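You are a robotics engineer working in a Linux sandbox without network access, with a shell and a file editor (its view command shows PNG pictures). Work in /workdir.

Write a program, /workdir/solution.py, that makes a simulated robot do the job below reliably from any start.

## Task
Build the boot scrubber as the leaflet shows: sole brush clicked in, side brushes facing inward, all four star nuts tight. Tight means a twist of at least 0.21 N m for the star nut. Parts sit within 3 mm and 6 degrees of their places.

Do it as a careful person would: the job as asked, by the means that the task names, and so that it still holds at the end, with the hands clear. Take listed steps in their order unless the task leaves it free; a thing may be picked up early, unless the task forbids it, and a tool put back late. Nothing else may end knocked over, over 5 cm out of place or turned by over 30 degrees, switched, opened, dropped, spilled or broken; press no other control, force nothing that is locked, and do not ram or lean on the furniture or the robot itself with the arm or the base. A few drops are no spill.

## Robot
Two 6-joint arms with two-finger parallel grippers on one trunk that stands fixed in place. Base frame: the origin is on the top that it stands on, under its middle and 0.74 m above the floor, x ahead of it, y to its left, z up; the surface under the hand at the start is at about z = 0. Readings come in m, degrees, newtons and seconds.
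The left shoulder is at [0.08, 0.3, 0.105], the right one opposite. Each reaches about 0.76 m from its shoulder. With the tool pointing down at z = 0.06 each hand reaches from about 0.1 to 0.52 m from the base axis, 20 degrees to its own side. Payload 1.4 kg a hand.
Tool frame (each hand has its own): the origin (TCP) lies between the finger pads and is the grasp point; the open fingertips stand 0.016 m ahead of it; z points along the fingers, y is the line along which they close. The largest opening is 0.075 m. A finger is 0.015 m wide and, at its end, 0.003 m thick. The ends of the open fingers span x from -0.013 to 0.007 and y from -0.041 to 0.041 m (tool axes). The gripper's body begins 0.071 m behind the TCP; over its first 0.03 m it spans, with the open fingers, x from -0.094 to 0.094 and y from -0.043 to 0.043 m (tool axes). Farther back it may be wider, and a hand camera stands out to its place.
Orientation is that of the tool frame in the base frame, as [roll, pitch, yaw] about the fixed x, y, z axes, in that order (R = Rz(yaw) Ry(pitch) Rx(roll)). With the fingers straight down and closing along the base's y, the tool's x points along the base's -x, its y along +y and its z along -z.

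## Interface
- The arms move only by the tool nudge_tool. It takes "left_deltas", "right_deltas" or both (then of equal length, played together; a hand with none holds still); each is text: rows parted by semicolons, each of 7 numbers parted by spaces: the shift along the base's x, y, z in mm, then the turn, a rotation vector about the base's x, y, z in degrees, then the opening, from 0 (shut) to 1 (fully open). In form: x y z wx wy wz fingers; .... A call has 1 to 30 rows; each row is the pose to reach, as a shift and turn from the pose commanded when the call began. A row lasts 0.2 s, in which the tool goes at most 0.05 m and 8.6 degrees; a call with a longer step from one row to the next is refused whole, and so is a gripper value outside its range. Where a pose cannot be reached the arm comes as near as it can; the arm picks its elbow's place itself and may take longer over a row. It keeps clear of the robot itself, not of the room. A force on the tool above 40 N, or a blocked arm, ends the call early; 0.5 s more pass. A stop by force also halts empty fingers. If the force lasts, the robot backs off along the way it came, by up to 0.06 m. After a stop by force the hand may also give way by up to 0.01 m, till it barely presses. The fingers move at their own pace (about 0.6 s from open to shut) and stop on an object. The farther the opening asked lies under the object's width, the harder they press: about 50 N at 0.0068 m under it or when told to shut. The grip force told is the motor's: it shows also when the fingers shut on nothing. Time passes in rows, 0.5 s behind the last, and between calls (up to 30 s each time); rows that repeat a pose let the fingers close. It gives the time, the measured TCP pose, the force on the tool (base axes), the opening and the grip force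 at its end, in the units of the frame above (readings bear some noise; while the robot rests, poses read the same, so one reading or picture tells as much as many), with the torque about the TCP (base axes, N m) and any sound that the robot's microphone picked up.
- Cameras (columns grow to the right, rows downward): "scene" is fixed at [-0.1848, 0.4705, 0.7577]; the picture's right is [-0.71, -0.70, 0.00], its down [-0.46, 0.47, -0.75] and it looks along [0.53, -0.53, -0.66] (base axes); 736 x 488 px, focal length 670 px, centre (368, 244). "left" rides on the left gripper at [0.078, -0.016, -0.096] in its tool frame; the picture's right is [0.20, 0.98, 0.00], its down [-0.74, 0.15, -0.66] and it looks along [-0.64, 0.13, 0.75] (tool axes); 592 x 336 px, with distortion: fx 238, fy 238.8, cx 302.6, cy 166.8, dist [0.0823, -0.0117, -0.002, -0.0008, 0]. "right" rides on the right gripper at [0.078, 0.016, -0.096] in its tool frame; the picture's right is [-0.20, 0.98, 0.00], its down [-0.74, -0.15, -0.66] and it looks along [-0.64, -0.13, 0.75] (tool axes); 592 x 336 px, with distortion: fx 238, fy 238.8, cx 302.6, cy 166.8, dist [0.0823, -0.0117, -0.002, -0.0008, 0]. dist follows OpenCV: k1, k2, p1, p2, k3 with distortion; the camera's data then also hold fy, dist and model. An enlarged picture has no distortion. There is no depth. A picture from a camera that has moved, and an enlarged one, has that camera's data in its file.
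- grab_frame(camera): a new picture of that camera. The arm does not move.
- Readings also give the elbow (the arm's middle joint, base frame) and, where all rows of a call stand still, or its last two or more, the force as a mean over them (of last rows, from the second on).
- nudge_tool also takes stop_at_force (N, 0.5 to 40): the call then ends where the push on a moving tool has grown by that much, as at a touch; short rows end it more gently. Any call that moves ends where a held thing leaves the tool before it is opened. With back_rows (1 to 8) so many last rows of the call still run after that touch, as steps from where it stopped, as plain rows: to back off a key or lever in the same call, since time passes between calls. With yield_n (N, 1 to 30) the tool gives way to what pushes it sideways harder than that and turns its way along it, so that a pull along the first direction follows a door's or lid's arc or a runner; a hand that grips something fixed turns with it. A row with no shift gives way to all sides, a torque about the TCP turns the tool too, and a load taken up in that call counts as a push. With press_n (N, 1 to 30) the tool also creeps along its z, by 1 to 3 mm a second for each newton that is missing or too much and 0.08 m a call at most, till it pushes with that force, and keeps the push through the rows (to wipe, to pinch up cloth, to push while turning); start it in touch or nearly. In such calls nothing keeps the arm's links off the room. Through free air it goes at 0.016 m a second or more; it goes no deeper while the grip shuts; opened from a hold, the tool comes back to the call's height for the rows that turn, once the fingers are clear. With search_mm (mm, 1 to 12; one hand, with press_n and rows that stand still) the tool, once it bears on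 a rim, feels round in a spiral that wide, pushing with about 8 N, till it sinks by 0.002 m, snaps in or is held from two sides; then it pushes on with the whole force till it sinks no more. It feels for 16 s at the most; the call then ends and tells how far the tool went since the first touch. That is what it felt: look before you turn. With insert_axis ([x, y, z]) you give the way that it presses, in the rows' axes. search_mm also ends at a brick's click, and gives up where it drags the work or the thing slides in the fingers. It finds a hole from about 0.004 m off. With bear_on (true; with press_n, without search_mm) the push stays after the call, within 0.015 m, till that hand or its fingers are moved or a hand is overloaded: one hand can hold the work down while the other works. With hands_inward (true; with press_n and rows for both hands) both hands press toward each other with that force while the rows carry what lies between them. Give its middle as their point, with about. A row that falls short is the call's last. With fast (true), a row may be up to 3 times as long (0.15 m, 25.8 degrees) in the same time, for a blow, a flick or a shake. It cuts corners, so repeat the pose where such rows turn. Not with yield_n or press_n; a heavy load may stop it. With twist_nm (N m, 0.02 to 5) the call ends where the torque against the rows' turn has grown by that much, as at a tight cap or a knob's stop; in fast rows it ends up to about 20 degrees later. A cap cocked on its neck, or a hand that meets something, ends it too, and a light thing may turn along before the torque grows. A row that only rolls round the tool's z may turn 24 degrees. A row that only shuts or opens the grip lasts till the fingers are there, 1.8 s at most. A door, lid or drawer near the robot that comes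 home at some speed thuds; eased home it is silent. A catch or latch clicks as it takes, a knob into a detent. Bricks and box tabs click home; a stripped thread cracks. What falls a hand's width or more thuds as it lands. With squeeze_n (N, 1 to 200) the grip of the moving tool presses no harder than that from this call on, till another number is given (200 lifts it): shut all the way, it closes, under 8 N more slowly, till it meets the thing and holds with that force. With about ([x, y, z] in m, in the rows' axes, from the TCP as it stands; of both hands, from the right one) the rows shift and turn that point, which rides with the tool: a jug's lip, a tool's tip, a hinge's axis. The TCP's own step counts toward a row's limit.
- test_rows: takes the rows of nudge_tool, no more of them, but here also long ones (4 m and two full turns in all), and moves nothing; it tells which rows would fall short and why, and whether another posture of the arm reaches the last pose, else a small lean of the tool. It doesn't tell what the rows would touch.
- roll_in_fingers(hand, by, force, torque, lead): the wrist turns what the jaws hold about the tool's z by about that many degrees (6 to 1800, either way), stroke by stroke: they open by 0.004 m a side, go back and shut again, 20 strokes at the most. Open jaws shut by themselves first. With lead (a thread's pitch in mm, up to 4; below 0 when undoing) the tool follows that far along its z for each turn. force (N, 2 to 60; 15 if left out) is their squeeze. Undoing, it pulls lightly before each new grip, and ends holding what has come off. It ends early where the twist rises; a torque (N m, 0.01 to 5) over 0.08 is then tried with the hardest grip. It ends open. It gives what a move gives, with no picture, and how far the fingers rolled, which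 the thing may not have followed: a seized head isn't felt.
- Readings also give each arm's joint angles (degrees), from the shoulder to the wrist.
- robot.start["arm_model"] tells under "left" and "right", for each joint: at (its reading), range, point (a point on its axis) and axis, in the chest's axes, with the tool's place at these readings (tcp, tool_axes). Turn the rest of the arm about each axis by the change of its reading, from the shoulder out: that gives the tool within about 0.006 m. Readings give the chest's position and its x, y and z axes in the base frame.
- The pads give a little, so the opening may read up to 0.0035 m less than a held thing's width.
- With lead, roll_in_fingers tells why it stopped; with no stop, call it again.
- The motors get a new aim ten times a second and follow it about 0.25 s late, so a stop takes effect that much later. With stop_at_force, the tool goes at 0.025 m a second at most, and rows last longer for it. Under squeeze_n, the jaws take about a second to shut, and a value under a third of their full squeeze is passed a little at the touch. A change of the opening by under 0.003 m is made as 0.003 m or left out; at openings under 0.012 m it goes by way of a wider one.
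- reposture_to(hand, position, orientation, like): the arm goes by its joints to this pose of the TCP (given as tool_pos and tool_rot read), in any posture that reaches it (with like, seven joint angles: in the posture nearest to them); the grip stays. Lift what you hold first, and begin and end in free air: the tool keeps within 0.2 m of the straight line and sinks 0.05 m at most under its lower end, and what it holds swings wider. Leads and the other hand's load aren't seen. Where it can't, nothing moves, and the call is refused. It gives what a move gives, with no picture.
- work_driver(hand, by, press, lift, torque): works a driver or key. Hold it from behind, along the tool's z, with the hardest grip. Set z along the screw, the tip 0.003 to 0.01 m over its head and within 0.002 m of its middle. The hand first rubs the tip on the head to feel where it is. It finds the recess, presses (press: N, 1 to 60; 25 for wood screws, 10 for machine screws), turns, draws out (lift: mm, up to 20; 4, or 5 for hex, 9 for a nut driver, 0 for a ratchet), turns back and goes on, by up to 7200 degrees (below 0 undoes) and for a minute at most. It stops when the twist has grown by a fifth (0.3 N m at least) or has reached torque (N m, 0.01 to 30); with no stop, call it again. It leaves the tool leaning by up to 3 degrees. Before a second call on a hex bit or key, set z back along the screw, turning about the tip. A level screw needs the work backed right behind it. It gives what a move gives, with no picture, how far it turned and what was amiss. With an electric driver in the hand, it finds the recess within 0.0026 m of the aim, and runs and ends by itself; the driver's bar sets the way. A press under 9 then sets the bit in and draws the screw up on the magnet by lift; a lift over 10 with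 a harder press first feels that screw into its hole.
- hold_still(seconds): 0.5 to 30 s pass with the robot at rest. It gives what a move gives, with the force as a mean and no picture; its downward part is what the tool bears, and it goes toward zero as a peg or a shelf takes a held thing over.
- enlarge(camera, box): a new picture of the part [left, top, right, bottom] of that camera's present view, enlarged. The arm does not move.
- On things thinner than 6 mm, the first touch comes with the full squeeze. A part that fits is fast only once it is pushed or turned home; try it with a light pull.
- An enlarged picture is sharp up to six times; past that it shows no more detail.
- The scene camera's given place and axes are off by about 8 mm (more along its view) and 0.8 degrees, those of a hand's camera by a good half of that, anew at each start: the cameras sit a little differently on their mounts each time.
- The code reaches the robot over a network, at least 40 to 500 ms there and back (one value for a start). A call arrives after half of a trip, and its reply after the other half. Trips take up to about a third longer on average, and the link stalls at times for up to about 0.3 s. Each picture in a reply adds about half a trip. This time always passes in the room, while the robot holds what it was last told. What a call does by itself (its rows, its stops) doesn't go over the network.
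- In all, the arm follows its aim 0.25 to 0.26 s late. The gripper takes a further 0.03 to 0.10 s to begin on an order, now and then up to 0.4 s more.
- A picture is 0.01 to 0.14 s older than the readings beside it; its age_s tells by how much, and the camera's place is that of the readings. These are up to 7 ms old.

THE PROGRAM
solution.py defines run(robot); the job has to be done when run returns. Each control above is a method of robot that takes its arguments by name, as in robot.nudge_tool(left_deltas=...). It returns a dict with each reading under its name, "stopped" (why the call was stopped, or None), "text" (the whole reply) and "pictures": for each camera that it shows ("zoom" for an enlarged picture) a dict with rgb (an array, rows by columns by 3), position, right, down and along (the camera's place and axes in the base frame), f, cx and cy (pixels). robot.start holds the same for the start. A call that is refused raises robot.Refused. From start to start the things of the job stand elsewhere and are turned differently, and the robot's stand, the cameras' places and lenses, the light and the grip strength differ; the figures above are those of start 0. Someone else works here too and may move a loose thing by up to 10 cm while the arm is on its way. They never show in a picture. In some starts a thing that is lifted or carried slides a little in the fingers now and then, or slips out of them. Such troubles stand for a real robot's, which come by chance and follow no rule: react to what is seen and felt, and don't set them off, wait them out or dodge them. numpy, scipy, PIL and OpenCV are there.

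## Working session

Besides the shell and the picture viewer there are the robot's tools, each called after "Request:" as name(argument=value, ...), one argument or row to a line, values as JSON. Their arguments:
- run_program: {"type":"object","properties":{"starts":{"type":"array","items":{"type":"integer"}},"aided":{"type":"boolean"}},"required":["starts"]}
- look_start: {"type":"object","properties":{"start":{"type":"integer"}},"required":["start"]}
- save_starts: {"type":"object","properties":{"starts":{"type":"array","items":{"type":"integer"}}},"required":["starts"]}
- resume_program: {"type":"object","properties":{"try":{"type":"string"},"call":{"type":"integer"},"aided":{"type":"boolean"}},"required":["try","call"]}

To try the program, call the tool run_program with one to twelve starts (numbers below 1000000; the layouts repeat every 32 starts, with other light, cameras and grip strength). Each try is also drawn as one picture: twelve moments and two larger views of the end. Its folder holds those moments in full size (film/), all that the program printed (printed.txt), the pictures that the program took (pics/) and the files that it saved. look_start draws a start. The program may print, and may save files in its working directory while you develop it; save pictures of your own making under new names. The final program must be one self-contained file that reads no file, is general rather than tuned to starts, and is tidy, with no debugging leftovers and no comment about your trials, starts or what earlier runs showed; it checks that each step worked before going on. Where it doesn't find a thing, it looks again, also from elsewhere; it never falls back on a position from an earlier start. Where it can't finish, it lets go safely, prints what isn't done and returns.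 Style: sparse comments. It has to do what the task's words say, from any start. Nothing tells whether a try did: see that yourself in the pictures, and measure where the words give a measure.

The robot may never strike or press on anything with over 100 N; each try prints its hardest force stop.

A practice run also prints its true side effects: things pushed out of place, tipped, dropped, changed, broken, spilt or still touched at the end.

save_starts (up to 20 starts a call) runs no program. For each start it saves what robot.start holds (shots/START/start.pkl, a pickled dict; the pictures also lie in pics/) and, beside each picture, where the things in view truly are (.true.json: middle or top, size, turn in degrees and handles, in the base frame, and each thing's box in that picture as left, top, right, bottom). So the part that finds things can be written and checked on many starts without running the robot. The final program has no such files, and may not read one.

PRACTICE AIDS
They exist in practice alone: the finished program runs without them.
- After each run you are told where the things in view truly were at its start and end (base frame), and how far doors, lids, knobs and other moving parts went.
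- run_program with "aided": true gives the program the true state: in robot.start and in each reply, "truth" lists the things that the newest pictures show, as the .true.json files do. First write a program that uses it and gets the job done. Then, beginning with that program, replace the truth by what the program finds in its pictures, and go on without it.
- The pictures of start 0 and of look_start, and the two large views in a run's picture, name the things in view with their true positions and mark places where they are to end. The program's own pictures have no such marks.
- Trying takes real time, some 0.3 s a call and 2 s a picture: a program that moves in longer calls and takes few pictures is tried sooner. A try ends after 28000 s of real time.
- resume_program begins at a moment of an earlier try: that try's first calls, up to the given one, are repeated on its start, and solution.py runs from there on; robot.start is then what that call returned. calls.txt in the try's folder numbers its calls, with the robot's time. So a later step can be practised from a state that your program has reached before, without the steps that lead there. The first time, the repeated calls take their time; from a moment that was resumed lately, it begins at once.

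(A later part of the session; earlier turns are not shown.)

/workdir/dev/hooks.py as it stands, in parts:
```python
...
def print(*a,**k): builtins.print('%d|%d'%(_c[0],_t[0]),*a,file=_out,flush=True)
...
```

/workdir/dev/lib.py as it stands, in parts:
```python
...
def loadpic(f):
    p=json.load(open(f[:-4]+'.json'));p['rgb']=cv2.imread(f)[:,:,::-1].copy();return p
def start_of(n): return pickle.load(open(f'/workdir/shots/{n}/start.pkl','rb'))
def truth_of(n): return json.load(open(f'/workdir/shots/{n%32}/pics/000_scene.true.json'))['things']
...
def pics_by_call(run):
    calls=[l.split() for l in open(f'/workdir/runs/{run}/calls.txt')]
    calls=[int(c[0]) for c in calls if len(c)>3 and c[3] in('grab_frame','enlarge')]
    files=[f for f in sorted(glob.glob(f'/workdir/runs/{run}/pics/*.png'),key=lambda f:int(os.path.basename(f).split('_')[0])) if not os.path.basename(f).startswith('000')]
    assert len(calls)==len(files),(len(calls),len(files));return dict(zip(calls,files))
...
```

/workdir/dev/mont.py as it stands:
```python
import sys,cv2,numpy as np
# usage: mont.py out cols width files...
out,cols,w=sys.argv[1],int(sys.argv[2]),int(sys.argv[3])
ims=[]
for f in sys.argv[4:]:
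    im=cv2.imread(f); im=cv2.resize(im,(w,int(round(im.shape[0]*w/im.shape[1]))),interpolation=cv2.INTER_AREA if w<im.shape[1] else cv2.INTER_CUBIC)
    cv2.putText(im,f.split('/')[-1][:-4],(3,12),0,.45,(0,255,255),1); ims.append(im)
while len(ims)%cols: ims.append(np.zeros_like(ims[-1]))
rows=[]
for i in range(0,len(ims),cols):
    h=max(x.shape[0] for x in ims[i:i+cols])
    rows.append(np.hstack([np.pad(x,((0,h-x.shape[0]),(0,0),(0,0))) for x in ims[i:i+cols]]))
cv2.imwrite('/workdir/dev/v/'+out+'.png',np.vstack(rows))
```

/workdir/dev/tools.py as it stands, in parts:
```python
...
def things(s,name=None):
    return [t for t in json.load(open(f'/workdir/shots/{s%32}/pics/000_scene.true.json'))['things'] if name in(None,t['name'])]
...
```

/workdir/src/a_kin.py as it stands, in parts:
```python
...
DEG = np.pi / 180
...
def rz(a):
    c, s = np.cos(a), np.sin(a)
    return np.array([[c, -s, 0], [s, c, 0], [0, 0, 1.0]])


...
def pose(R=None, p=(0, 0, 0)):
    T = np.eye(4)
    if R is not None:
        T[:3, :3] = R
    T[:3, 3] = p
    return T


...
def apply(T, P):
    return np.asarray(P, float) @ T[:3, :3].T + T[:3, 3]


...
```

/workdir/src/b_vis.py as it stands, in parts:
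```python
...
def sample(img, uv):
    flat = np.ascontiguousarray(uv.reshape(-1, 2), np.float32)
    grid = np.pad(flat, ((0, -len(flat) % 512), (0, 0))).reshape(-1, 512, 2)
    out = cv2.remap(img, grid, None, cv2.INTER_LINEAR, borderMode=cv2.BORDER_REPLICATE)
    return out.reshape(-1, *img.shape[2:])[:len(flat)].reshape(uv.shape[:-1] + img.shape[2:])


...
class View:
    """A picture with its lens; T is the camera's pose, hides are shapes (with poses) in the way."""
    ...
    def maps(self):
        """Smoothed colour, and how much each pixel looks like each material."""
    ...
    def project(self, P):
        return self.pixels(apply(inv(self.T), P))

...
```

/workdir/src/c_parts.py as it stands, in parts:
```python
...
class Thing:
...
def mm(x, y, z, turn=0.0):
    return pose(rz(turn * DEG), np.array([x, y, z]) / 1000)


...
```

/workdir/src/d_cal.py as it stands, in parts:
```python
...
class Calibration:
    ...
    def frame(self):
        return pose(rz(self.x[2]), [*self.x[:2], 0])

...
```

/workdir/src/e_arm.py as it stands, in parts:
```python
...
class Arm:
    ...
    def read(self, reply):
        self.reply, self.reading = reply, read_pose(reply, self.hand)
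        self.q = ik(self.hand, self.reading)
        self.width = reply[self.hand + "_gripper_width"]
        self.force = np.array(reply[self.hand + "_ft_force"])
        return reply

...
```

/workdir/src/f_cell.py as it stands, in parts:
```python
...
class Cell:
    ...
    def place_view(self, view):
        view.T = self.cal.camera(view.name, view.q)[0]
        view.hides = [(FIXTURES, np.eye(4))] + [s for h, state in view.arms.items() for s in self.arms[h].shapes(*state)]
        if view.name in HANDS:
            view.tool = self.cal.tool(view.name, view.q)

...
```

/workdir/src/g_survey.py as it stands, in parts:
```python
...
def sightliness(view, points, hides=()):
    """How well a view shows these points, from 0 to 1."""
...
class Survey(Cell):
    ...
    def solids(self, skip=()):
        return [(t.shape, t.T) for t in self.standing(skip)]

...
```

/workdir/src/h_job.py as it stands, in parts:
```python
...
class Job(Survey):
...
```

Request:
run_program(
  starts=[0,3,4,6,7,11,15,19,20,22,30,31],
  aided=true,
)

```text
start 0: the program ran to its end; ended at 139 s after 91 calls; force stops 0; side effects: none; picture: runs/021_start0/film.png
truly, at the start (base frame, m): scrubber frame middle [0.278, -0.063, 0.058], turned 108.0 degrees; side brush middle [0.288, 0.276, 0.022], turned -77.0 degrees; side brush middle [0.229, -0.37, 0.022], turned -177.0 degrees; scraper bar middle [0.45, 0.281, 0.031], turned -78.0 degrees; spacer sleeve middle [0.528, 0.278, 0.019], turned 0.0 degrees; spacer sleeve middle [0.452, 0.12, 0.019], turned -143.0 degrees; spacer sleeve middle [0.306, -0.331, 0.019], turned -34.0 degrees; spacer sleeve middle [0.603, -0.33, 0.019], turned 88.0 degrees; sole brush middle [0.263, 0.161, 0.023], turned -82.0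 degrees; star nut middle [0.544, -0.175, 0.009], turned 171.0 degrees; star nut middle [0.634, -0.378, 0.009], turned 60.0 degrees; star nut middle [0.322, -0.262, 0.009], turned 54.0 degrees; star nut middle [0.472, -0.411, 0.012], turned 101.0 degrees; slotted stand middle [0.45, 0.281, 0.013], turned -78.0 degrees; long peg board middle [0.5, -0.19, 0.01], turned -90.0 degrees; leaflet middle [0.684, -0.067, 0.133], turned -91.0 degrees
truly, at the end (base frame, m): scrubber frame middle [0.278, -0.063, 0.058], turned 108.0 degrees; side brush middle [0.288, 0.276, 0.022], turned -77.0 degrees; side brush middle [0.229, -0.37, 0.022], turned -177.0 degrees; scraper bar middle [0.45, 0.281, 0.031], turned -78.0 degrees; spacer sleeve middle [0.528, 0.278, 0.019], turned 0.0 degrees; spacer sleeve middle [0.452, 0.12, 0.019], turned -143.0 degrees; spacer sleeve middle [0.306, -0.331, 0.019], turned -34.0 degrees; spacer sleeve middle [0.603, -0.33, 0.019], turned 88.0 degrees; sole brush middle [0.263, 0.161, 0.023], turned -82.0 degrees; star nut middle [0.544, -0.175, 0.009], turned 171.0 degrees; star nut middle [0.634, -0.378, 0.009], turned 60.0 degrees; star nut middle [0.322, -0.262, 0.009], turned 54.0 degrees; star nut middle [0.472, -0.411, 0.012], turned 101.0 degrees; slotted stand middle [0.45, 0.281, 0.013], turned -78.0 degrees

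start 3: the program ran to its end; ended at 118 s after 81 calls; force stops 0; side effects: none; picture: runs/021_start3/film.png
truly, at the start (base frame, m): scrubber frame middle [0.243, 0.03, 0.058], turned -169.0 degrees; side brush middle [0.215, 0.371, 0.022], turned 137.0 degrees; side brush middle [0.332, -0.29, 0.022], turned -34.0 degrees; scraper bar middle [0.476, 0.201, 0.031], turned -103.0 degrees; spacer sleeve middle [0.447, -0.039, 0.019], turned 97.0 degrees; spacer sleeve middle [0.435, -0.097, 0.019], turned -145.0 degrees; spacer sleeve middle [0.375, -0.159, 0.019], turned 113.0 degrees; spacer sleeve middle [0.426, -0.168, 0.019], turned 121.0 degrees; sole brush middle [0.374, 0.337, 0.023], turned -4.0 degrees; star nut middle [0.552, 0.09, 0.009], turned -41.0 degrees; star nut middle [0.597, -0.151, 0.009], turned -101.0 degrees; star nut middle [0.426, 0.04, 0.009], turned 36.0 degrees; star nut middle [0.094, -0.173, 0.009], turned 29.0 degrees; slotted stand middle [0.476, 0.201, 0.013], turned -103.0 degrees; long peg board middle [0.5, -0.14, 0.01], turned -90.0 degrees; leaflet middle [0.697, 0.102, 0.133], turned -89.0 degrees
truly, at the end (base frame, m): scrubber frame middle [0.243, 0.03, 0.058], turned -169.0 degrees; side brush middle [0.215, 0.371, 0.022], turned 137.0 degrees; side brush middle [0.332, -0.29, 0.022], turned -34.0 degrees; scraper bar middle [0.476, 0.201, 0.031], turned -103.0 degrees; spacer sleeve middle [0.447, -0.039, 0.019], turned 97.0 degrees; spacer sleeve middle [0.435, -0.097, 0.019], turned -145.0 degrees; spacer sleeve middle [0.375, -0.159, 0.019], turned 113.0 degrees; spacer sleeve middle [0.426, -0.168, 0.019], turned 121.0 degrees; sole brush middle [0.374, 0.337, 0.023], turned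 -4.0 degrees; star nut middle [0.552, 0.09, 0.009], turned -41.0 degrees; star nut middle [0.597, -0.151, 0.009], turned -101.0 degrees; star nut middle [0.426, 0.04, 0.009], turned 36.0 degrees; star nut middle [0.094, -0.173, 0.009], turned 29.0 degrees

start 4: the program ran to its end; ended at 151 s after 87 calls; force stops 0; side effects: none; picture: runs/021_start4/film.png
truly, at the start (base frame, m): scrubber frame middle [0.356, 0.172, 0.058], turned -140.0 degrees; side brush middle [0.577, 0.403, 0.022], turned 168.0 degrees; side brush middle [0.151, 0.011, 0.022], turned -143.0 degrees; scraper bar middle [0.663, 0.253, 0.031], turned -135.0 degrees; spacer sleeve middle [0.172, 0.091, 0.019], turned 63.0 degrees; spacer sleeve middle [0.608, 0.064, 0.019], turned 170.0 degrees; spacer sleeve middle [0.406, -0.279, 0.019], turned -102.0 degrees; spacer sleeve middle [0.206, -0.27, 0.019], turned -19.0 degrees; sole brush middle [0.812, 0.203, 0.023], turned 164.0 degrees; star nut middle [0.224, -0.143, 0.009], turned -20.0 degrees; star nut middle [0.524, 0.106, 0.009], turned 21.0 degrees; star nut middle [0.324, -0.163, 0.018], turned -7.0 degrees; star nut middle [0.166, -0.111, 0.009], turned -74.0 degrees; long peg board middle [0.396, -0.099, 0.01], turned -135.0 degrees; slotted stand middle [0.663, 0.253, 0.013], turned -135.0 degrees; leaflet middle [0.655, -0.107, 0.133], turned -134.0 degrees
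truly, at the end (base frame, m): scrubber frame middle [0.356, 0.172, 0.058], turned -140.0 degrees; side brush middle [0.577, 0.403, 0.022], turned 168.0 degrees; side brush middle [0.151, 0.011, 0.022], turned -143.0 degrees; scraper bar middle [0.663, 0.253, 0.031], turned -135.0 degrees; spacer sleeve middle [0.172, 0.091, 0.019], turned 63.0 degrees; spacer sleeve middle [0.608, 0.064, 0.019], turned 170.0 degrees; spacer sleeve middle [0.406, -0.279, 0.019], turned -102.0 degrees; spacer sleeve middle [0.206, -0.27, 0.019], turned -19.0 degrees; sole brush middle [0.812, 0.203, 0.023], turned 164.0 degrees; star nut middle [0.224, -0.143, 0.009], turned -20.0 degrees; star nut middle [0.524, 0.106, 0.009], turned 21.0 degrees; star nut middle [0.324, -0.163, 0.018], turned -7.0 degrees; star nut middle [0.166, -0.111, 0.009], turned -74.0 degrees

start 6: the program ran to its end; ended at 110 s after 78 calls; force stops 0; side effects: none; picture: runs/021_start6/film.png
truly, at the start (base frame, m): scrubber frame middle [0.291, -0.001, 0.058], turned 102.0 degrees; side brush middle [0.31, 0.402, 0.022], turned -1.0 degrees; side brush middle [0.206, -0.289, 0.022], turned -170.0 degrees; scraper bar middle [0.465, 0.306, 0.031], turned -89.0 degrees; spacer sleeve middle [0.411, 0.202, 0.019], turned 29.0 degrees; spacer sleeve middle [0.533, 0.149, 0.019], turned -133.0 degrees; spacer sleeve middle [0.469, 0.143, 0.019], turned 101.0 degrees; spacer sleeve middle [0.595, -0.256, 0.019], turned -100.0 degrees; sole brush middle [0.26, 0.257, 0.023], turned -97.0 degrees; star nut middle [0.396, -0.423, 0.009], turned -79.0 degrees; star nut middle [0.549, -0.07, 0.009], turned -13.0 degrees; star nut middle [0.579, -0.363, 0.009], turned -35.0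 degrees; star nut middle [0.423, -0.202, 0.009], turned 148.0 degrees; slotted stand middle [0.465, 0.306, 0.013], turned -89.0 degrees; long peg board middle [0.5, -0.14, 0.01], turned -90.0 degrees; leaflet middle [0.69, 0.015, 0.133], turned -93.0 degrees
truly, at the end (base frame, m): scrubber frame middle [0.291, -0.001, 0.058], turned 102.0 degrees; side brush middle [0.31, 0.402, 0.022], turned -1.0 degrees; side brush middle [0.206, -0.289, 0.022], turned -170.0 degrees; scraper bar middle [0.465, 0.306, 0.031], turned -89.0 degrees; spacer sleeve middle [0.411, 0.202, 0.019], turned 29.0 degrees; spacer sleeve middle [0.533, 0.149, 0.019], turned -133.0 degrees; spacer sleeve middle [0.469, 0.143, 0.019], turned 101.0 degrees; spacer sleeve middle [0.595, -0.256, 0.019], turned -100.0 degrees; sole brush middle [0.26, 0.257, 0.023], turned -97.0 degrees; star nut middle [0.396, -0.423, 0.009], turned -79.0 degrees; star nut middle [0.549, -0.07, 0.009], turned -13.0 degrees; star nut middle [0.579, -0.363, 0.009], turned -35.0 degrees; star nut middle [0.423, -0.202, 0.009], turned 148.0 degrees; slotted stand middle [0.465, 0.306, 0.013], turned -89.0 degrees

start 7: the program ran to its end; ended at 139 s after 78 calls; force stops 0; side effects: none; picture: runs/021_start7/film.png
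truly, at the start (base frame, m): scrubber frame middle [0.227, -0.038, 0.058], turned 82.0 degrees; side brush middle [0.225, 0.384, 0.022], turned -154.0 degrees; side brush middle [0.378, -0.375, 0.022], turned 19.0 degrees; scraper bar middle [0.428, 0.325, 0.031], turned -92.0 degrees; spacer sleeve middle [0.407, -0.088, 0.019], turned -20.0 degrees; spacer sleeve middle [0.418, 0.076, 0.019], turned 75.0 degrees; spacer sleeve middle [0.556, -0.185, 0.019], turned -107.0 degrees; spacer sleeve middle [0.392, 0.192, 0.019], turned 104.0 degrees; sole brush middle [0.222, 0.204, 0.023], turned -84.0 degrees; star nut middle [0.538, 0.116, 0.009], turned -48.0 degrees; star nut middle [0.455, -0.127, 0.014], turned -87.0 degrees; star nut middle [0.669, -0.252, 0.009], turned -15.0 degrees; star nut middle [0.523, -0.282, 0.018], turned 25.0 degrees; slotted stand middle [0.428, 0.325, 0.013], turned -92.0 degrees; long peg board middle [0.5, -0.14, 0.01], turned -90.0 degrees; leaflet middle [0.684, 0.0, 0.133], turned -90.0 degrees
truly, at the end (base frame, m): scrubber frame middle [0.227, -0.038, 0.058], turned 82.0 degrees; side brush middle [0.225, 0.384, 0.022], turned -154.0 degrees; side brush middle [0.378, -0.375, 0.022], turned 19.0 degrees; scraper bar middle [0.428, 0.325, 0.031], turned -92.0 degrees; spacer sleeve middle [0.407, -0.088, 0.019], turned -20.0 degrees; spacer sleeve middle [0.418, 0.076, 0.019], turned 75.0 degrees; spacer sleeve middle [0.556, -0.185, 0.019], turned -107.0 degrees; spacer sleeve middle [0.392, 0.192, 0.019], turned 104.0 degrees; sole brush middle [0.222, 0.204, 0.023], turned -84.0 degrees; star nut middle [0.538, 0.116, 0.009], turned -48.0 degrees; star nut middle [0.455, -0.127, 0.014], turned -87.0 degrees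; star nut middle [0.669, -0.252, 0.009], turned -15.0 degrees; star nut middle [0.523, -0.282, 0.018], turned 25.0 degrees; slotted stand middle [0.428, 0.325, 0.013], turned -92.0 degrees

start 11: the program ran to its end; ended at 162 s after 88 calls; force stops 0; side effects: none; picture: runs/021_start11/film.png
truly, at the start (base frame, m): scrubber frame middle [0.249, -0.128, 0.058], turned 180.0 degrees; side brush middle [0.304, 0.368, 0.022], turned 19.0 degrees; side brush middle [0.383, -0.358, 0.022], turned 10.0 degrees; scraper bar middle [0.455, 0.213, 0.031], turned -105.0 degrees; spacer sleeve middle [0.517, 0.102, 0.019], turned 120.0 degrees; spacer sleeve middle [0.49, -0.228, 0.028], turned -106.0 degrees; spacer sleeve middle [0.405, -0.011, 0.019], turned -161.0 degrees; spacer sleeve middle [0.524, -0.305, 0.028], turned -174.0 degrees; sole brush middle [0.248, 0.096, 0.023], turned -153.0 degrees; star nut middle [0.458, -0.459, 0.009], turned 105.0 degrees; star nut middle [0.417, -0.132, 0.009], turned -171.0 degrees; star nut middle [0.237, -0.313, 0.009], turned -47.0 degrees; star nut middle [0.478, -0.409, 0.013], turned 5.0 degrees; slotted stand middle [0.455, 0.213, 0.013], turned -105.0 degrees; long peg board middle [0.5, -0.19, 0.01], turned -90.0 degrees; leaflet middle [0.688, 0.045, 0.133], turned -91.0 degrees
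truly, at the end (base frame, m): scrubber frame middle [0.249, -0.128, 0.058], turned 180.0 degrees; side brush middle [0.304, 0.368, 0.022], turned 19.0 degrees; side brush middle [0.383, -0.358, 0.022], turned 10.0 degrees; scraper bar middle [0.455, 0.213, 0.031], turned -105.0 degrees; spacer sleeve middle [0.517, 0.102, 0.019], turned 120.0 degrees; spacer sleeve middle [0.405, -0.011, 0.019], turned -161.0 degrees; sole brush middle [0.248, 0.096, 0.023], turned -153.0 degrees; star nut middle [0.417, -0.132, 0.009], turned -171.0 degrees; star nut middle [0.237, -0.313, 0.009], turned -47.0 degrees

start 15: the program ran to its end; ended at 131 s after 80 calls; force stops 0; side effects: none; picture: runs/021_start15/film.png
truly, at the start (base frame, m): scrubber frame middle [0.302, 0.018, 0.058], turned -180.0 degrees; side brush middle [0.324, 0.43, 0.022], turned 148.0 degrees; side brush middle [0.388, -0.278, 0.022], turned -4.0 degrees; scraper bar middle [0.513, 0.306, 0.031], turned -91.0 degrees; spacer sleeve middle [0.542, -0.169, 0.019], turned 10.0 degrees; spacer sleeve middle [0.556, 0.194, 0.019], turned -150.0 degrees; spacer sleeve middle [0.494, 0.119, 0.019], turned 33.0 degrees; spacer sleeve middle [0.538, 0.129, 0.019], turned 127.0 degrees; sole brush middle [0.355, 0.209, 0.023], turned 87.0 degrees; star nut middle [0.412, -0.137, 0.009], turned -176.0 degrees; star nut middle [0.25, -0.184, 0.009], turned 137.0 degrees; star nut middle [0.447, -0.316, 0.014], turned 94.0 degrees; star nut middle [0.152, -0.218, 0.009], turned -125.0 degrees; slotted stand middle [0.513, 0.306, 0.013], turned -91.0 degrees; long peg board middle [0.5, -0.14, 0.01], turned -90.0 degrees; leaflet middle [0.684, 0.0, 0.133], turned -90.0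 degrees
truly, at the end (base frame, m): scrubber frame middle [0.302, 0.018, 0.058], turned -180.0 degrees; side brush middle [0.324, 0.43, 0.022], turned 148.0 degrees; side brush middle [0.388, -0.278, 0.022], turned -4.0 degrees; scraper bar middle [0.513, 0.306, 0.031], turned -91.0 degrees; spacer sleeve middle [0.542, -0.169, 0.019], turned 10.0 degrees; spacer sleeve middle [0.556, 0.194, 0.019], turned -150.0 degrees; spacer sleeve middle [0.494, 0.119, 0.019], turned 33.0 degrees; spacer sleeve middle [0.538, 0.129, 0.019], turned 127.0 degrees; sole brush middle [0.355, 0.209, 0.023], turned 87.0 degrees; star nut middle [0.412, -0.137, 0.009], turned -176.0 degrees; star nut middle [0.25, -0.184, 0.009], turned 137.0 degrees; star nut middle [0.447, -0.316, 0.014], turned 94.0 degrees; star nut middle [0.152, -0.218, 0.009], turned -125.0 degrees

start 19: the program ran to its end; ended at 151 s after 94 calls; force stops 0; side effects: none; picture: runs/021_start19/film.png
truly, at the start (base frame, m): scrubber frame middle [0.198, 0.015, 0.058], turned 180.0 degrees; side brush middle [0.213, 0.36, 0.022], turned 15.0 degrees; side brush middle [0.169, -0.261, 0.022], turned 170.0 degrees; scraper bar middle [0.517, 0.308, 0.031], turned -68.0 degrees; spacer sleeve middle [0.446, -0.229, 0.008], turned -93.0 degrees; spacer sleeve middle [0.552, -0.115, 0.019], turned 114.0 degrees; spacer sleeve middle [0.411, -0.264, 0.019], turned -72.0 degrees; spacer sleeve middle [0.435, -0.186, 0.019], turned 86.0 degrees; sole brush middle [0.375, 0.19, 0.023], turned -91.0 degrees; star nut middle [0.482, -0.074, 0.018], turned -114.0 degrees; star nut middle [0.285, -0.205, 0.009], turned 62.0 degrees; star nut middle [0.564, -0.245, 0.009], turned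 -90.0 degrees; star nut middle [0.375, -0.342, 0.009], turned 105.0 degrees; slotted stand middle [0.517, 0.308, 0.013], turned -68.0 degrees; long peg board middle [0.5, -0.14, 0.01], turned -90.0 degrees; leaflet middle [0.693, 0.024, 0.133], turned -87.0 degrees
truly, at the end (base frame, m): scrubber frame middle [0.198, 0.015, 0.058], turned 180.0 degrees; side brush middle [0.213, 0.36, 0.022], turned 15.0 degrees; side brush middle [0.169, -0.261, 0.022], turned 170.0 degrees; scraper bar middle [0.517, 0.308, 0.031], turned -68.0 degrees; spacer sleeve middle [0.446, -0.229, 0.008], turned -93.0 degrees; spacer sleeve middle [0.552, -0.115, 0.019], turned 114.0 degrees; spacer sleeve middle [0.411, -0.264, 0.019], turned -72.0 degrees; sole brush middle [0.375, 0.19, 0.023], turned -91.0 degrees; star nut middle [0.482, -0.074, 0.018], turned -114.0 degrees; star nut middle [0.285, -0.205, 0.009], turned 62.0 degrees; star nut middle [0.564, -0.245, 0.009], turned -90.0 degrees

start 20: the program ran to its end; ended at 124 s after 78 calls; force stops 0; side effects: none; picture: runs/021_start20/film.png
truly, at the start (base frame, m): scrubber frame middle [0.311, 0.022, 0.058], turned -93.0 degrees; side brush middle [0.315, 0.378, 0.022], turned 76.0 degrees; side brush middle [0.358, -0.364, 0.022], turned -172.0 degrees; scraper bar middle [0.494, 0.291, 0.031], turned -122.0 degrees; spacer sleeve middle [0.374, 0.282, 0.019], turned -143.0 degrees; spacer sleeve middle [0.502, 0.057, 0.028], turned -175.0 degrees; spacer sleeve middle [0.368, -0.213, 0.019], turned 50.0 degrees; spacer sleeve middle [0.442, 0.192, 0.019], turned 169.0 degrees; sole brush middle [0.257, 0.235, 0.023], turned 108.0 degrees; star nut middle [0.505, -0.428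, 0.009], turned 100.0 degrees; star nut middle [0.625, -0.348, 0.009], turned 123.0 degrees; star nut middle [0.297, -0.15, 0.009], turned 127.0 degrees; slotted stand middle [0.494, 0.291, 0.013], turned -122.0 degrees; long peg board middle [0.517, -0.129, 0.01], turned -89.0 degrees; leaflet middle [0.695, 0.031, 0.133], turned -88.0 degrees
truly, at the end (base frame, m): scrubber frame middle [0.311, 0.022, 0.058], turned -93.0 degrees; side brush middle [0.315, 0.378, 0.022], turned 76.0 degrees; side brush middle [0.358, -0.364, 0.022], turned -172.0 degrees; scraper bar middle [0.494, 0.291, 0.031], turned -122.0 degrees; spacer sleeve middle [0.374, 0.282, 0.019], turned -143.0 degrees; spacer sleeve middle [0.502, 0.057, 0.028], turned -175.0 degrees; spacer sleeve middle [0.368, -0.213, 0.019], turned 50.0 degrees; spacer sleeve middle [0.442, 0.192, 0.019], turned 169.0 degrees; sole brush middle [0.257, 0.235, 0.023], turned 108.0 degrees; star nut middle [0.505, -0.428, 0.009], turned 100.0 degrees; star nut middle [0.625, -0.348, 0.009], turned 123.0 degrees; star nut middle [0.297, -0.15, 0.009], turned 127.0 degrees

start 22: the program ran to its end; ended at 131 s after 77 calls; force stops 0; side effects: none; picture: runs/021_start22/film.png
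truly, at the start (base frame, m): scrubber frame middle [0.348, 0.152, 0.058], turned -141.0 degrees; side brush middle [0.484, 0.455, 0.022], turned 52.0 degrees; side brush middle [0.149, 0.0, 0.022], turned -135.0 degrees; scraper bar middle [0.675, 0.324, 0.031], turned -111.0 degrees; spacer sleeve middle [0.156, 0.091, 0.019], turned 130.0 degrees; spacer sleeve middle [0.586, 0.086, 0.019], turned 28.0 degrees; spacer sleeve middle [0.368, -0.269, 0.019], turned 72.0 degrees; spacer sleeve middle [0.198, -0.13, 0.019], turned 128.0 degrees; sole brush middle [0.429, 0.357, 0.023], turned -147.0 degrees; star nut middle [0.316, -0.058, 0.009], turned 122.0 degrees; star nut middle [0.079, -0.096, 0.009], turned -62.0 degrees; star nut middle [0.183, -0.202, 0.009], turned 31.0 degrees; star nut middle [0.319, -0.301, 0.009], turned 122.0 degrees; long peg board middle [0.396, -0.099, 0.01], turned -135.0 degrees; leaflet middle [0.633, -0.137, 0.133], turned -134.0 degrees; slotted stand middle [0.675, 0.324, 0.013], turned -111.0 degrees
truly, at the end (base frame, m): scrubber frame middle [0.348, 0.152, 0.058], turned -141.0 degrees; side brush middle [0.484, 0.455, 0.022], turned 52.0 degrees; side brush middle [0.149, 0.0, 0.022], turned -135.0 degrees; scraper bar middle [0.675, 0.324, 0.031], turned -111.0 degrees; spacer sleeve middle [0.156, 0.091, 0.019], turned 130.0 degrees; spacer sleeve middle [0.586, 0.086, 0.019], turned 28.0 degrees; spacer sleeve middle [0.368, -0.269, 0.019], turned 72.0 degrees; spacer sleeve middle [0.198, -0.13, 0.019], turned 128.0 degrees; sole brush middle [0.429, 0.357, 0.023], turned -147.0 degrees; star nut middle [0.316, -0.058, 0.009], turned 122.0 degrees; star nut middle [0.079, -0.096, 0.009], turned -62.0 degrees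; star nut middle [0.183, -0.202, 0.009], turned 31.0 degrees; star nut middle [0.319, -0.301, 0.009], turned 122.0 degrees

start 30: the program ran to its end; ended at 109 s after 78 calls; force stops 0; side effects: none; picture: runs/021_start30/film.png
truly, at the start (base frame, m): scrubber frame middle [0.299, -0.091, 0.058], turned -87.0 degrees; side brush middle [0.225, 0.275, 0.022], turned -32.0 degrees; side brush middle [0.354, -0.442, 0.022], turned 4.0 degrees; scraper bar middle [0.465, 0.239, 0.031], turned -107.0 degrees; spacer sleeve middle [0.52, 0.083, 0.019], turned 12.0 degrees; spacer sleeve middle [0.461, 0.066, 0.019], turned -86.0 degrees; spacer sleeve middle [0.482, -0.413, 0.028], turned 123.0 degrees; spacer sleeve middle [0.555, -0.435, 0.008], turned -94.0 degrees; sole brush middle [0.192, 0.122, 0.023], turned -82.0 degrees; star nut middle [0.402, 0.109, 0.009], turned -128.0 degrees; star nut middle [0.337, -0.273, 0.009], turned 22.0 degrees; star nut middle [0.414, -0.301, 0.009], turned -75.0 degrees; star nut middle [0.589, -0.373, 0.009], turned 5.0 degrees; slotted stand middle [0.465, 0.239, 0.013], turned -107.0 degrees; long peg board middle [0.5, -0.24, 0.01], turned -90.0 degrees; leaflet middle [0.689, -0.042, 0.133], turned -88.0 degrees
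truly, at the end (base frame, m): scrubber frame middle [0.299, -0.091, 0.058], turned -87.0 degrees; side brush middle [0.225, 0.275, 0.022], turned -32.0 degrees; side brush middle [0.354, -0.442, 0.022], turned 4.0 degrees; scraper bar middle [0.465, 0.239, 0.031], turned -107.0 degrees; spacer sleeve middle [0.52, 0.083, 0.019], turned 12.0 degrees; spacer sleeve middle [0.461, 0.066, 0.019], turned -86.0 degrees; spacer sleeve middle [0.482, -0.413, 0.028], turned 123.0 degrees; spacer sleeve middle [0.555, -0.435, 0.008], turned -94.0 degrees; sole brush middle [0.192, 0.122, 0.023], turned -82.0 degrees; star nut middle [0.402, 0.109, 0.009], turned -128.0 degrees; star nut middle [0.337, -0.273, 0.009], turned 22.0 degrees; star nut middle [0.414, -0.301, 0.009], turned -75.0 degrees; star nut middle [0.589, -0.373, 0.009], turned 5.0 degrees

start 31: the program ran to its end; ended at 128 s after 78 calls; force stops 0; side effects: none; picture: runs/021_start31/film.png
truly, at the start (base frame, m): scrubber frame middle [0.283, -0.007, 0.058], turned -99.0 degrees; side brush middle [0.305, 0.282, 0.022], turned 55.0 degrees; side brush middle [0.29, -0.218, 0.022], turned -87.0 degrees; scraper bar middle [0.456, 0.31, 0.031], turned -97.0 degrees; spacer sleeve middle [0.533, 0.343, 0.019], turned 112.0 degrees; spacer sleeve middle [0.194, 0.169, 0.019], turned -107.0 degrees; spacer sleeve middle [0.529, 0.129, 0.019], turned 5.0 degrees; spacer sleeve middle [0.442, 0.089, 0.008], turned 58.0 degrees; sole brush middle [0.297, 0.445, 0.023], turned -55.0 degrees; star nut middle [0.447, -0.396, 0.009], turned -136.0 degrees; star nut middle [0.548, -0.066, 0.009], turned 95.0 degrees; star nut middle [0.145, -0.214, 0.009], turned 134.0 degrees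; star nut middle [0.613, -0.347, 0.009], turned -173.0 degrees; slotted stand middle [0.456, 0.31, 0.013], turned -97.0 degrees; long peg board middle [0.482, -0.144, 0.01], turned -92.0 degrees; leaflet middle [0.686, 0.013, 0.133], turned -90.0 degrees
truly, at the end (base frame, m): scrubber frame middle [0.283, -0.007, 0.058], turned -99.0 degrees; side brush middle [0.305, 0.282, 0.022], turned 55.0 degrees; side brush middle [0.29, -0.218, 0.022], turned -87.0 degrees; scraper bar middle [0.456, 0.31, 0.031], turned -97.0 degrees; spacer sleeve middle [0.533, 0.343, 0.019], turned 112.0 degrees; spacer sleeve middle [0.194, 0.169, 0.019], turned -107.0 degrees; spacer sleeve middle [0.529, 0.129, 0.019], turned 5.0 degrees; spacer sleeve middle [0.442, 0.089, 0.008], turned 58.0 degrees; sole brush middle [0.297, 0.445, 0.023], turned -55.0 degrees; star nut middle [0.447, -0.396, 0.009], turned -136.0 degrees; star nut middle [0.548, -0.066, 0.009], turned 95.0 degrees; star nut middle [0.145, -0.214, 0.009], turned 134.0 degrees; star nut middle [0.613, -0.347, 0.009], turned -173.0 degrees; slotted stand middle [0.456, 0.31, 0.013], turned -97.0 degrees
```

```bash
cd /workdir; awk 'NR%4==0' /tmp/mon.txt | head -20 | tr '\n' ';'; echo; cat runs/021_start4/out.txt | cut -c1-170; grep -c REJ runs/021_*/out.txt | tr '\n' ' '; grep -h "Trace\|find_frame\|!" runs/021_*/out.txt
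```

```text
18:39:55 852 0.21 11;18:40:35 1783 0.43 25;18:41:15 1911 0.70 25;18:41:55 1875 0.60 24;18:42:35 526 0.58 5;18:43:16 363 0.30 1;
3|5 fingers left sup 0.93 [-4.14  0.41  5.47 -0.25 -0.03  0.11]
6|11 fingers right sup 0.95 [ 0.6  -3.46 -3.15  0.33  0.13 -0.03]
8|11 find_frame scene True [0.37, 0.23, 0.74, 0.25]
10|19  frame left sup 0.79 691 x [-6.96 -2.01 -3.9  -0.29 -1.39 -2.54] sd [0.17 0.29 0.35] 
12|23  frame left sup 0.73 818 x [-1.2  -1.53 -1.16 -0.22 -0.14  0.24] sd [0.41 0.37 0.4 ] 
14|28  frame left sup 0.62 672 x [-3.45 -3.1  -0.59 -0.11  0.38  0.21] sd [0.28 0.3  0.58] 
14|28 cal left [ -0.75  -0.07   0.01  -0.77   1.82  -3.15  -5.12 -10.01   1.93   0.02  -0.09  -0.64   0.02   0.03   0.02   0.99   1.78] frame [ 352.98  161.28 -139.76] cp
20|38 cover cpu 0.3
23|48  frame right sup 0.49 837 x [ -3.43 -15.32  -6.1    0.33  -0.43   3.  ] sd [1.33 0.8  0.91] 
25|51  frame right sup 0.49 793 x [ 0.94 -4.23 -2.7  -0.16 -0.1   0.14] sd [1.07 0.38 0.88] 
27|56  frame right sup 0.31 703 x [ 1.5  -0.3  -2.18  0.05 -0.14  0.04] sd [1.02 0.6  0.93] REJECTED
29|59  frame right sup 0.43 836 x [ 0.71 -2.73 -0.67 -0.17 -0.1   0.14] sd [0.82 0.42 0.87] 
29|59 cal right [-0.18 -0.48 -0.1   0.45 -1.56  2.43 -4.69 -5.14  3.37  0.03  0.03  0.12 -0.04  0.02  0.    0.93  1.69] frame [ 355.7   162.75 -139.64] cpu 0.7
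35|69 cover cpu 0.3
37|72  frame scene sup 0.73 923 x [-0.02 -0.04  0.07 -0.01  0.01 -0.01] sd [0.46 0.27 0.66] 
49|83  frame left sup 0.77 572 x [-0.73 -0.97 -0.98 -0.23  0.01  0.07] sd [0.17 0.31 0.25] 
51|87  frame left sup 0.68 701 x [0.13 2.09 1.04 0.27 0.   0.04] sd [0.28 0.28 0.41] 
53|90  frame left sup 0.67 590 x [-1.67 -0.35  0.28  0.    0.12  0.22] sd [0.3  0.25 0.36] 
55|93  frame left sup 0.73 739 x [ 0.56  0.53  0.27  0.08 -0.04 -0.08] sd [0.2  0.23 0.32] 
55|93 cal left [-0.4  -0.11 -0.28 -0.35  1.62 -2.84 -2.94 -9.61  0.44 -0.05 -0.04 -0.36 -0.02 -0.02  0.01  1.    1.52] frame [ 355.31  162.8  -139.69] cpu 0.6
63|108 cover cpu 0.4
66|118  frame right sup 0.28 932 x [-0.88  0.17  1.55 -0.05  0.12 -0.01] sd [0.86 0.65 0.76] REJECTED
68|120  frame right sup 0.28 910 x [-1.32  1.08  1.07 -0.04  0.1  -0.05] sd [0.81 0.68 0.81] REJECTED
70|122  frame right sup 0.22 796 x [-1.04 -0.01  1.4  -0.08  0.12 -0.03] sd [0.85 0.61 0.88] REJECTED
72|125  frame right sup 0.51 922 x [ 0.72 -2.    0.54 -0.04 -0.    0.12] sd [0.71 0.6  0.61] 
74|127  frame right sup 0.46 889 x [ 1.3   0.09 -1.72  0.14 -0.09 -0.  ] sd [0.64 0.57 0.51] 
76|130  frame right sup 0.54 833 x [ 0.77  0.55 -0.73  0.07 -0.12  0.04] sd [0.66 0.36 0.57] 
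78|133  frame right sup 0.60 657 x [ 2.08  2.43 -2.88  0.25 -0.32 -0.06] sd [0.67 0.29 0.57] 
78|133 cal right [ 0.19 -0.31  0.31 -0.42 -1.85  3.06 -6.4  -6.35  5.29  0.08  0.01  0.02 -0.    0.07  0.03  1.31  2.1 ] frame [ 354.39  163.53 -139.79] cpu 0.9
86|148 cover cpu 0.4
runs/021_start0/out.txt:6 runs/021_start11/out.txt:7 runs/021_start15/out.txt:0 runs/021_start19/out.txt:9 runs/021_start20/out.txt:0 runs/021_start22/out.txt:0 runs/021_start3/out.txt:0 runs/021_start30/out.txt:0 runs/021_start31/out.txt:0 runs/021_start4/out.txt:4 runs/021_start6/out.txt:0 runs/021_start7/out.txt:0 8|10 find_frame scene True [0.5, 0.18, 0.26, 0.14]
8|11 find_frame scene True [0.41, 0.21, 0.69, 0.19]
8|10 find_frame scene True [0.23, 0.18, 0.59, 0.19]
7|10 find_frame scene False [0.96, 0.36, 0.35, 0.35]
9|15 find_frame left True [0.36, 0.29, 0.58, 0.37]
8|9 find_frame scene True [0.35, 0.25, 0.73, 0.22]
8|10 find_frame scene True [0.36, 0.15, 0.71, 0.19]
8|9 find_frame scene True [0.24, 0.21, 0.64, 0.18]
8|9 find_frame scene True [0.27, 0.14, 0.71, 0.09]
8|10 find_frame scene True [0.28, 0.25, 0.64, 0.16]
8|11 find_frame scene True [0.37, 0.23, 0.74, 0.25]
8|10 find_frame scene True [0.72, 0.17, 0.28, 0.14]
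8|11 find_frame scene True [0.7, 0.28, 0.26, 0.12]
```

```bash
cd /workdir && grep -h REJ runs/021_start{0,11,19}/out.txt | cut -c1-100 | awk 'NR%3==1'; python3 dev/mont.py out 2 740 runs/021_start4/o/070_frame.jpg $(for s in 0 11 19; do n=$(grep REJ runs/021_start$s/out.txt | head -1 | cut -d'|' -f1); printf "runs/021_start$s/o/%03d_frame.jpg " $n; done)
```

```text
25|46  frame right sup 0.31 653 x [ 3.33  2.08  0.54 -0.19 -0.22  0.01] sd [0.49 0.56 0.57] REJECTED
70|109  frame right sup 0.31 615 x [-1.11  1.93 -1.59  0.3   0.18  0.02] sd [0.48 0.54 0.67] REJECTE
10|21  frame left sup 0.21 834 x [ 11.03 -14.58   6.65   0.42  -0.56   1.48] sd [0.57 1.87 1.18] REJ
16|31  frame left sup 0.23 959 x [-0.51 21.96  1.88  2.4  -1.62  2.27] sd [0.87 1.72 1.3 ] REJECTED
53|90  frame left sup 0.26 856 x [ -3.67   1.58 -13.4   -1.1   -0.87   2.21] sd [0.36 1.35 0.96] REJ
19|34  frame left sup 0.21 461 x [-0.41  0.05  0.1  -0.04  0.03  0.06] sd [0.6  0.74 0.97] REJECTED
56|88  frame left sup 0.27 601 x [ 0.41  0.46 -0.32  0.1  -0.05 -0.1 ] sd [0.73 0.49 0.71] REJECTED
64|100  frame left sup 0.38 700 x [-0.14  2.28  1.71  0.24 -0.06 -0.19] sd [0.45 0.34 0.67] REJECTED
```

View /workdir/dev/v/out.png

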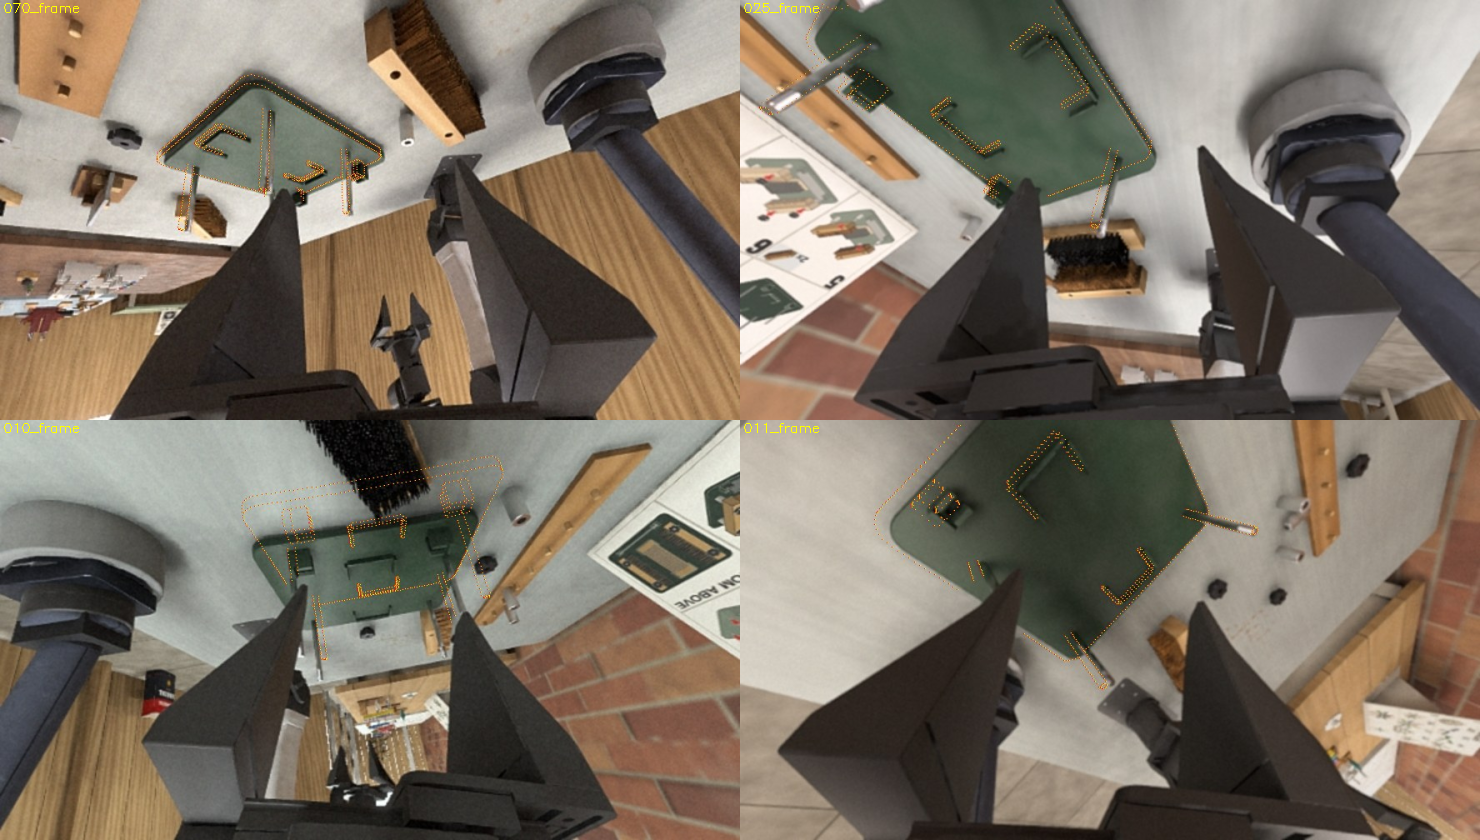

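```bash
cd /workdir && cat >> dev/lib.py <<'EOF'
NAMES={'scrubber frame':'frame','spacer sleeve':'sleeve','star nut':'nut','slotted stand':'stand','long peg board':'board'}
def load_job(run,which=-1):
    f=sorted(glob.glob(f'/workdir/runs/{run}/state_*.pkl'),key=lambda f:int(f.split('_')[-1][:-4]))[which] if which<1 else f'/workdir/runs/{run}/state_{which}.pkl'
    d=pickle.load(open(f,'rb'));n=int(run.split('start')[1])
    class R:
        start=start_of(n%32);Refused=KeyError
    R.start['pictures']={h:loadpic(f'/workdir/runs/{run}/pics/000_{h}.png') for h in('left','right','scene')}
    job=Job(R);job.cal.__dict__.update(d['cal']);job.frame.T=d['frame'];job.n=n;job.leash=d['leash'];job.pics=pics_by_call(run)
    for t in d['things']: job.things.append(Thing(t['kind'],t['T']));job.things[-1].__dict__.update(t)
    for h,a in job.arms.items(): a.__dict__.update(d['arms'][h]);a.held=None if a.held is None else job.things[a.held];a.q=a.aim
    for v in d['views']:
        view=View(loadpic(job.pics[v['call']]),job.gains[v['name']]);view.__dict__.update(v);job.place_view(view);job.views.append(view)
    return job
def true_things(job):
    tr=truth_of(job.n);f=[t for t in tr if t['name']=='scrubber frame'][0];d=job.frame.T[:2,3]-f['centre'][:2];out=[]
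    for t in tr:
        k=NAMES.get(t['name'],t['name']);T=pose(rz(t['yaw']*DEG),[*(t['centre'][:2]+d),t['foot_top_z'][0]])
        out.append(Thing(k,T@mm(0,-96.5,0) if k=='leaflet' else T));out[-1].tilt=t['tilt'];out[-1].centre=np.r_[t['centre'][:2]+d,t['centre'][2]]
    return out
RUNS21=[os.path.basename(r) for r in sorted(glob.glob('/workdir/runs/021_*'))]
EOF
cat > dev/col.py <<'EOF'
exec(open('/workdir/dev/lib.py').read())
for run in RUNS21:
    job=load_job(run);tt=true_things(job);job.things=[t for t in tt if t.kind!='frame'];out=run[4:].ljust(8)
    g=np.stack(np.meshgrid(np.linspace(-1,1,12),np.linspace(-1,1,12)),-1).reshape(-1,2)
    for cam in('left','right','scene'):
        G=[];Tb=[];W=[]
        for v in job.views:
            if v.name!=cam: continue
            img=v.maps()[0]
            def col(P,skip):
                ok=sightliness(v,P,job.solids(skip))>.03;return sample(img,v.project(P[ok])) if ok.any() else np.zeros((0,3))
            G.append(col(apply(job.frame.T,np.c_[g*.1,np.full(len(g),.0155)]),[]))
            Tb.append(col(np.c_[g*[.15,.45]+[.3,0],np.full(len(g),.001)],[]))
            for t in job.things:
                if t.kind in('side brush','board'): W.append(col(apply(t.T,np.c_[g*([.008,.05] if t.kind[0]=='s' else [.19,.02])+([-.014,0] if t.kind[0]=='s' else 0),np.full(len(g),.0445 if t.kind[0]=='s' else .009)]),[]))
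        def idx(c): r,g,b=np.log(np.vstack(c)+6).T;return g-np.maximum(r,(b+r)/2),r-b
        pc=lambda x,p:' '.join('%.2f'%a for a in np.percentile(x,p))
        out+=' | g %s t %s w %s t %s L %d'%(pc(idx(G)[0],[10,50]),pc(idx(Tb)[0],[50,90]),pc(idx(W)[1],[10]),pc(idx(Tb)[1],[50,90]),np.median(np.vstack(Tb)))
    print(out)
EOF
python3 dev/col.py
```

```text
start0   | g 0.10 0.16 t 0.00 0.01 w 0.39 t -0.01 0.03 L 160 | g 0.13 0.18 t 0.00 0.01 w 0.06 t -0.00 0.03 L 174 | g -0.01 0.21 t 0.00 0.01 w 0.52 t -0.00 0.02 L 136
start11  | g 0.11 0.18 t 0.00 0.01 w 0.44 t -0.01 0.03 L 154 | g 0.07 0.14 t 0.01 0.01 w 0.44 t -0.02 0.01 L 177 | g 0.15 0.18 t 0.00 0.01 w 0.45 t -0.01 0.01 L 155
start15  | g 0.13 0.18 t 0.00 0.01 w 0.45 t -0.01 0.01 L 155 | g 0.11 0.17 t 0.00 0.01 w 0.47 t -0.00 0.03 L 185 | g 0.10 0.13 t 0.00 0.01 w 0.45 t -0.00 0.04 L 173
start19  | g 0.11 0.16 t 0.00 0.01 w 0.36 t -0.01 0.02 L 155 | g 0.07 0.14 t 0.00 0.01 w 0.34 t -0.00 0.02 L 186 | g -0.02 -0.00 t 0.00 0.01 w 0.43 t -0.04 0.00 L 167
start20  | g 0.13 0.19 t 0.00 0.01 w 0.40 t -0.01 0.02 L 164 | g 0.12 0.18 t 0.00 0.01 w 0.27 t -0.00 0.03 L 171 | g 0.11 0.15 t 0.00 0.01 w 0.43 t -0.00 0.04 L 167
start22  | g 0.12 0.18 t -0.00 0.00 w 0.39 t -0.01 0.05 L 140 | g 0.06 0.09 t 0.00 0.01 w 0.27 t -0.01 0.04 L 166 | g 0.14 0.17 t 0.00 0.01 w 0.54 t -0.00 0.06 L 157
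start3   | g 0.10 0.17 t 0.00 0.01 w 0.47 t -0.01 0.02 L 153 | g 0.11 0.19 t 0.00 0.01 w 0.47 t -0.01 0.04 L 170 | g 0.08 0.13 t 0.00 0.01 w 0.48 t -0.00 0.04 L 171
start30  | g 0.10 0.17 t 0.00 0.01 w 0.44 t -0.00 0.03 L 149 | g 0.13 0.19 t -0.00 0.01 w 0.42 t 0.02 0.07 L 167 | g 0.09 0.14 t -0.00 0.01 w 0.45 t 0.00 0.09 L 154
start31  | g 0.13 0.19 t 0.00 0.01 w 0.41 t -0.01 0.04 L 173 | g 0.10 0.16 t 0.00 0.01 w 0.42 t 0.00 0.03 L 167 | g 0.11 0.14 t 0.00 0.01 w 0.48 t 0.01 0.05 L 147
start4   | g 0.13 0.18 t -0.00 0.00 w 0.42 t 0.00 0.02 L 163 | g 0.06 0.09 t -0.00 0.01 w 0.16 t -0.02 0.01 L 176 | g 0.15 0.19 t 0.00 0.01 w 0.47 t -0.00 0.02 L 133
start6   | g 0.14 0.19 t 0.00 0.01 w 0.42 t -0.01 0.01 L 151 | g 0.14 0.18 t 0.00 0.01 w 0.43 t -0.01 0.01 L 167 | g 0.11 0.14 t 0.00 0.01 w 0.53 t -0.01 0.01 L 155
start7   | g 0.09 0.16 t -0.00 0.01 w 0.42 t 0.00 0.04 L 159 | g 0.14 0.18 t 0.00 0.01 w 0.44 t 0.01 0.04 L 180 | g 0.16 0.19 t -0.00 0.01 w 0.49 t 0.01 0.05 L 161
```

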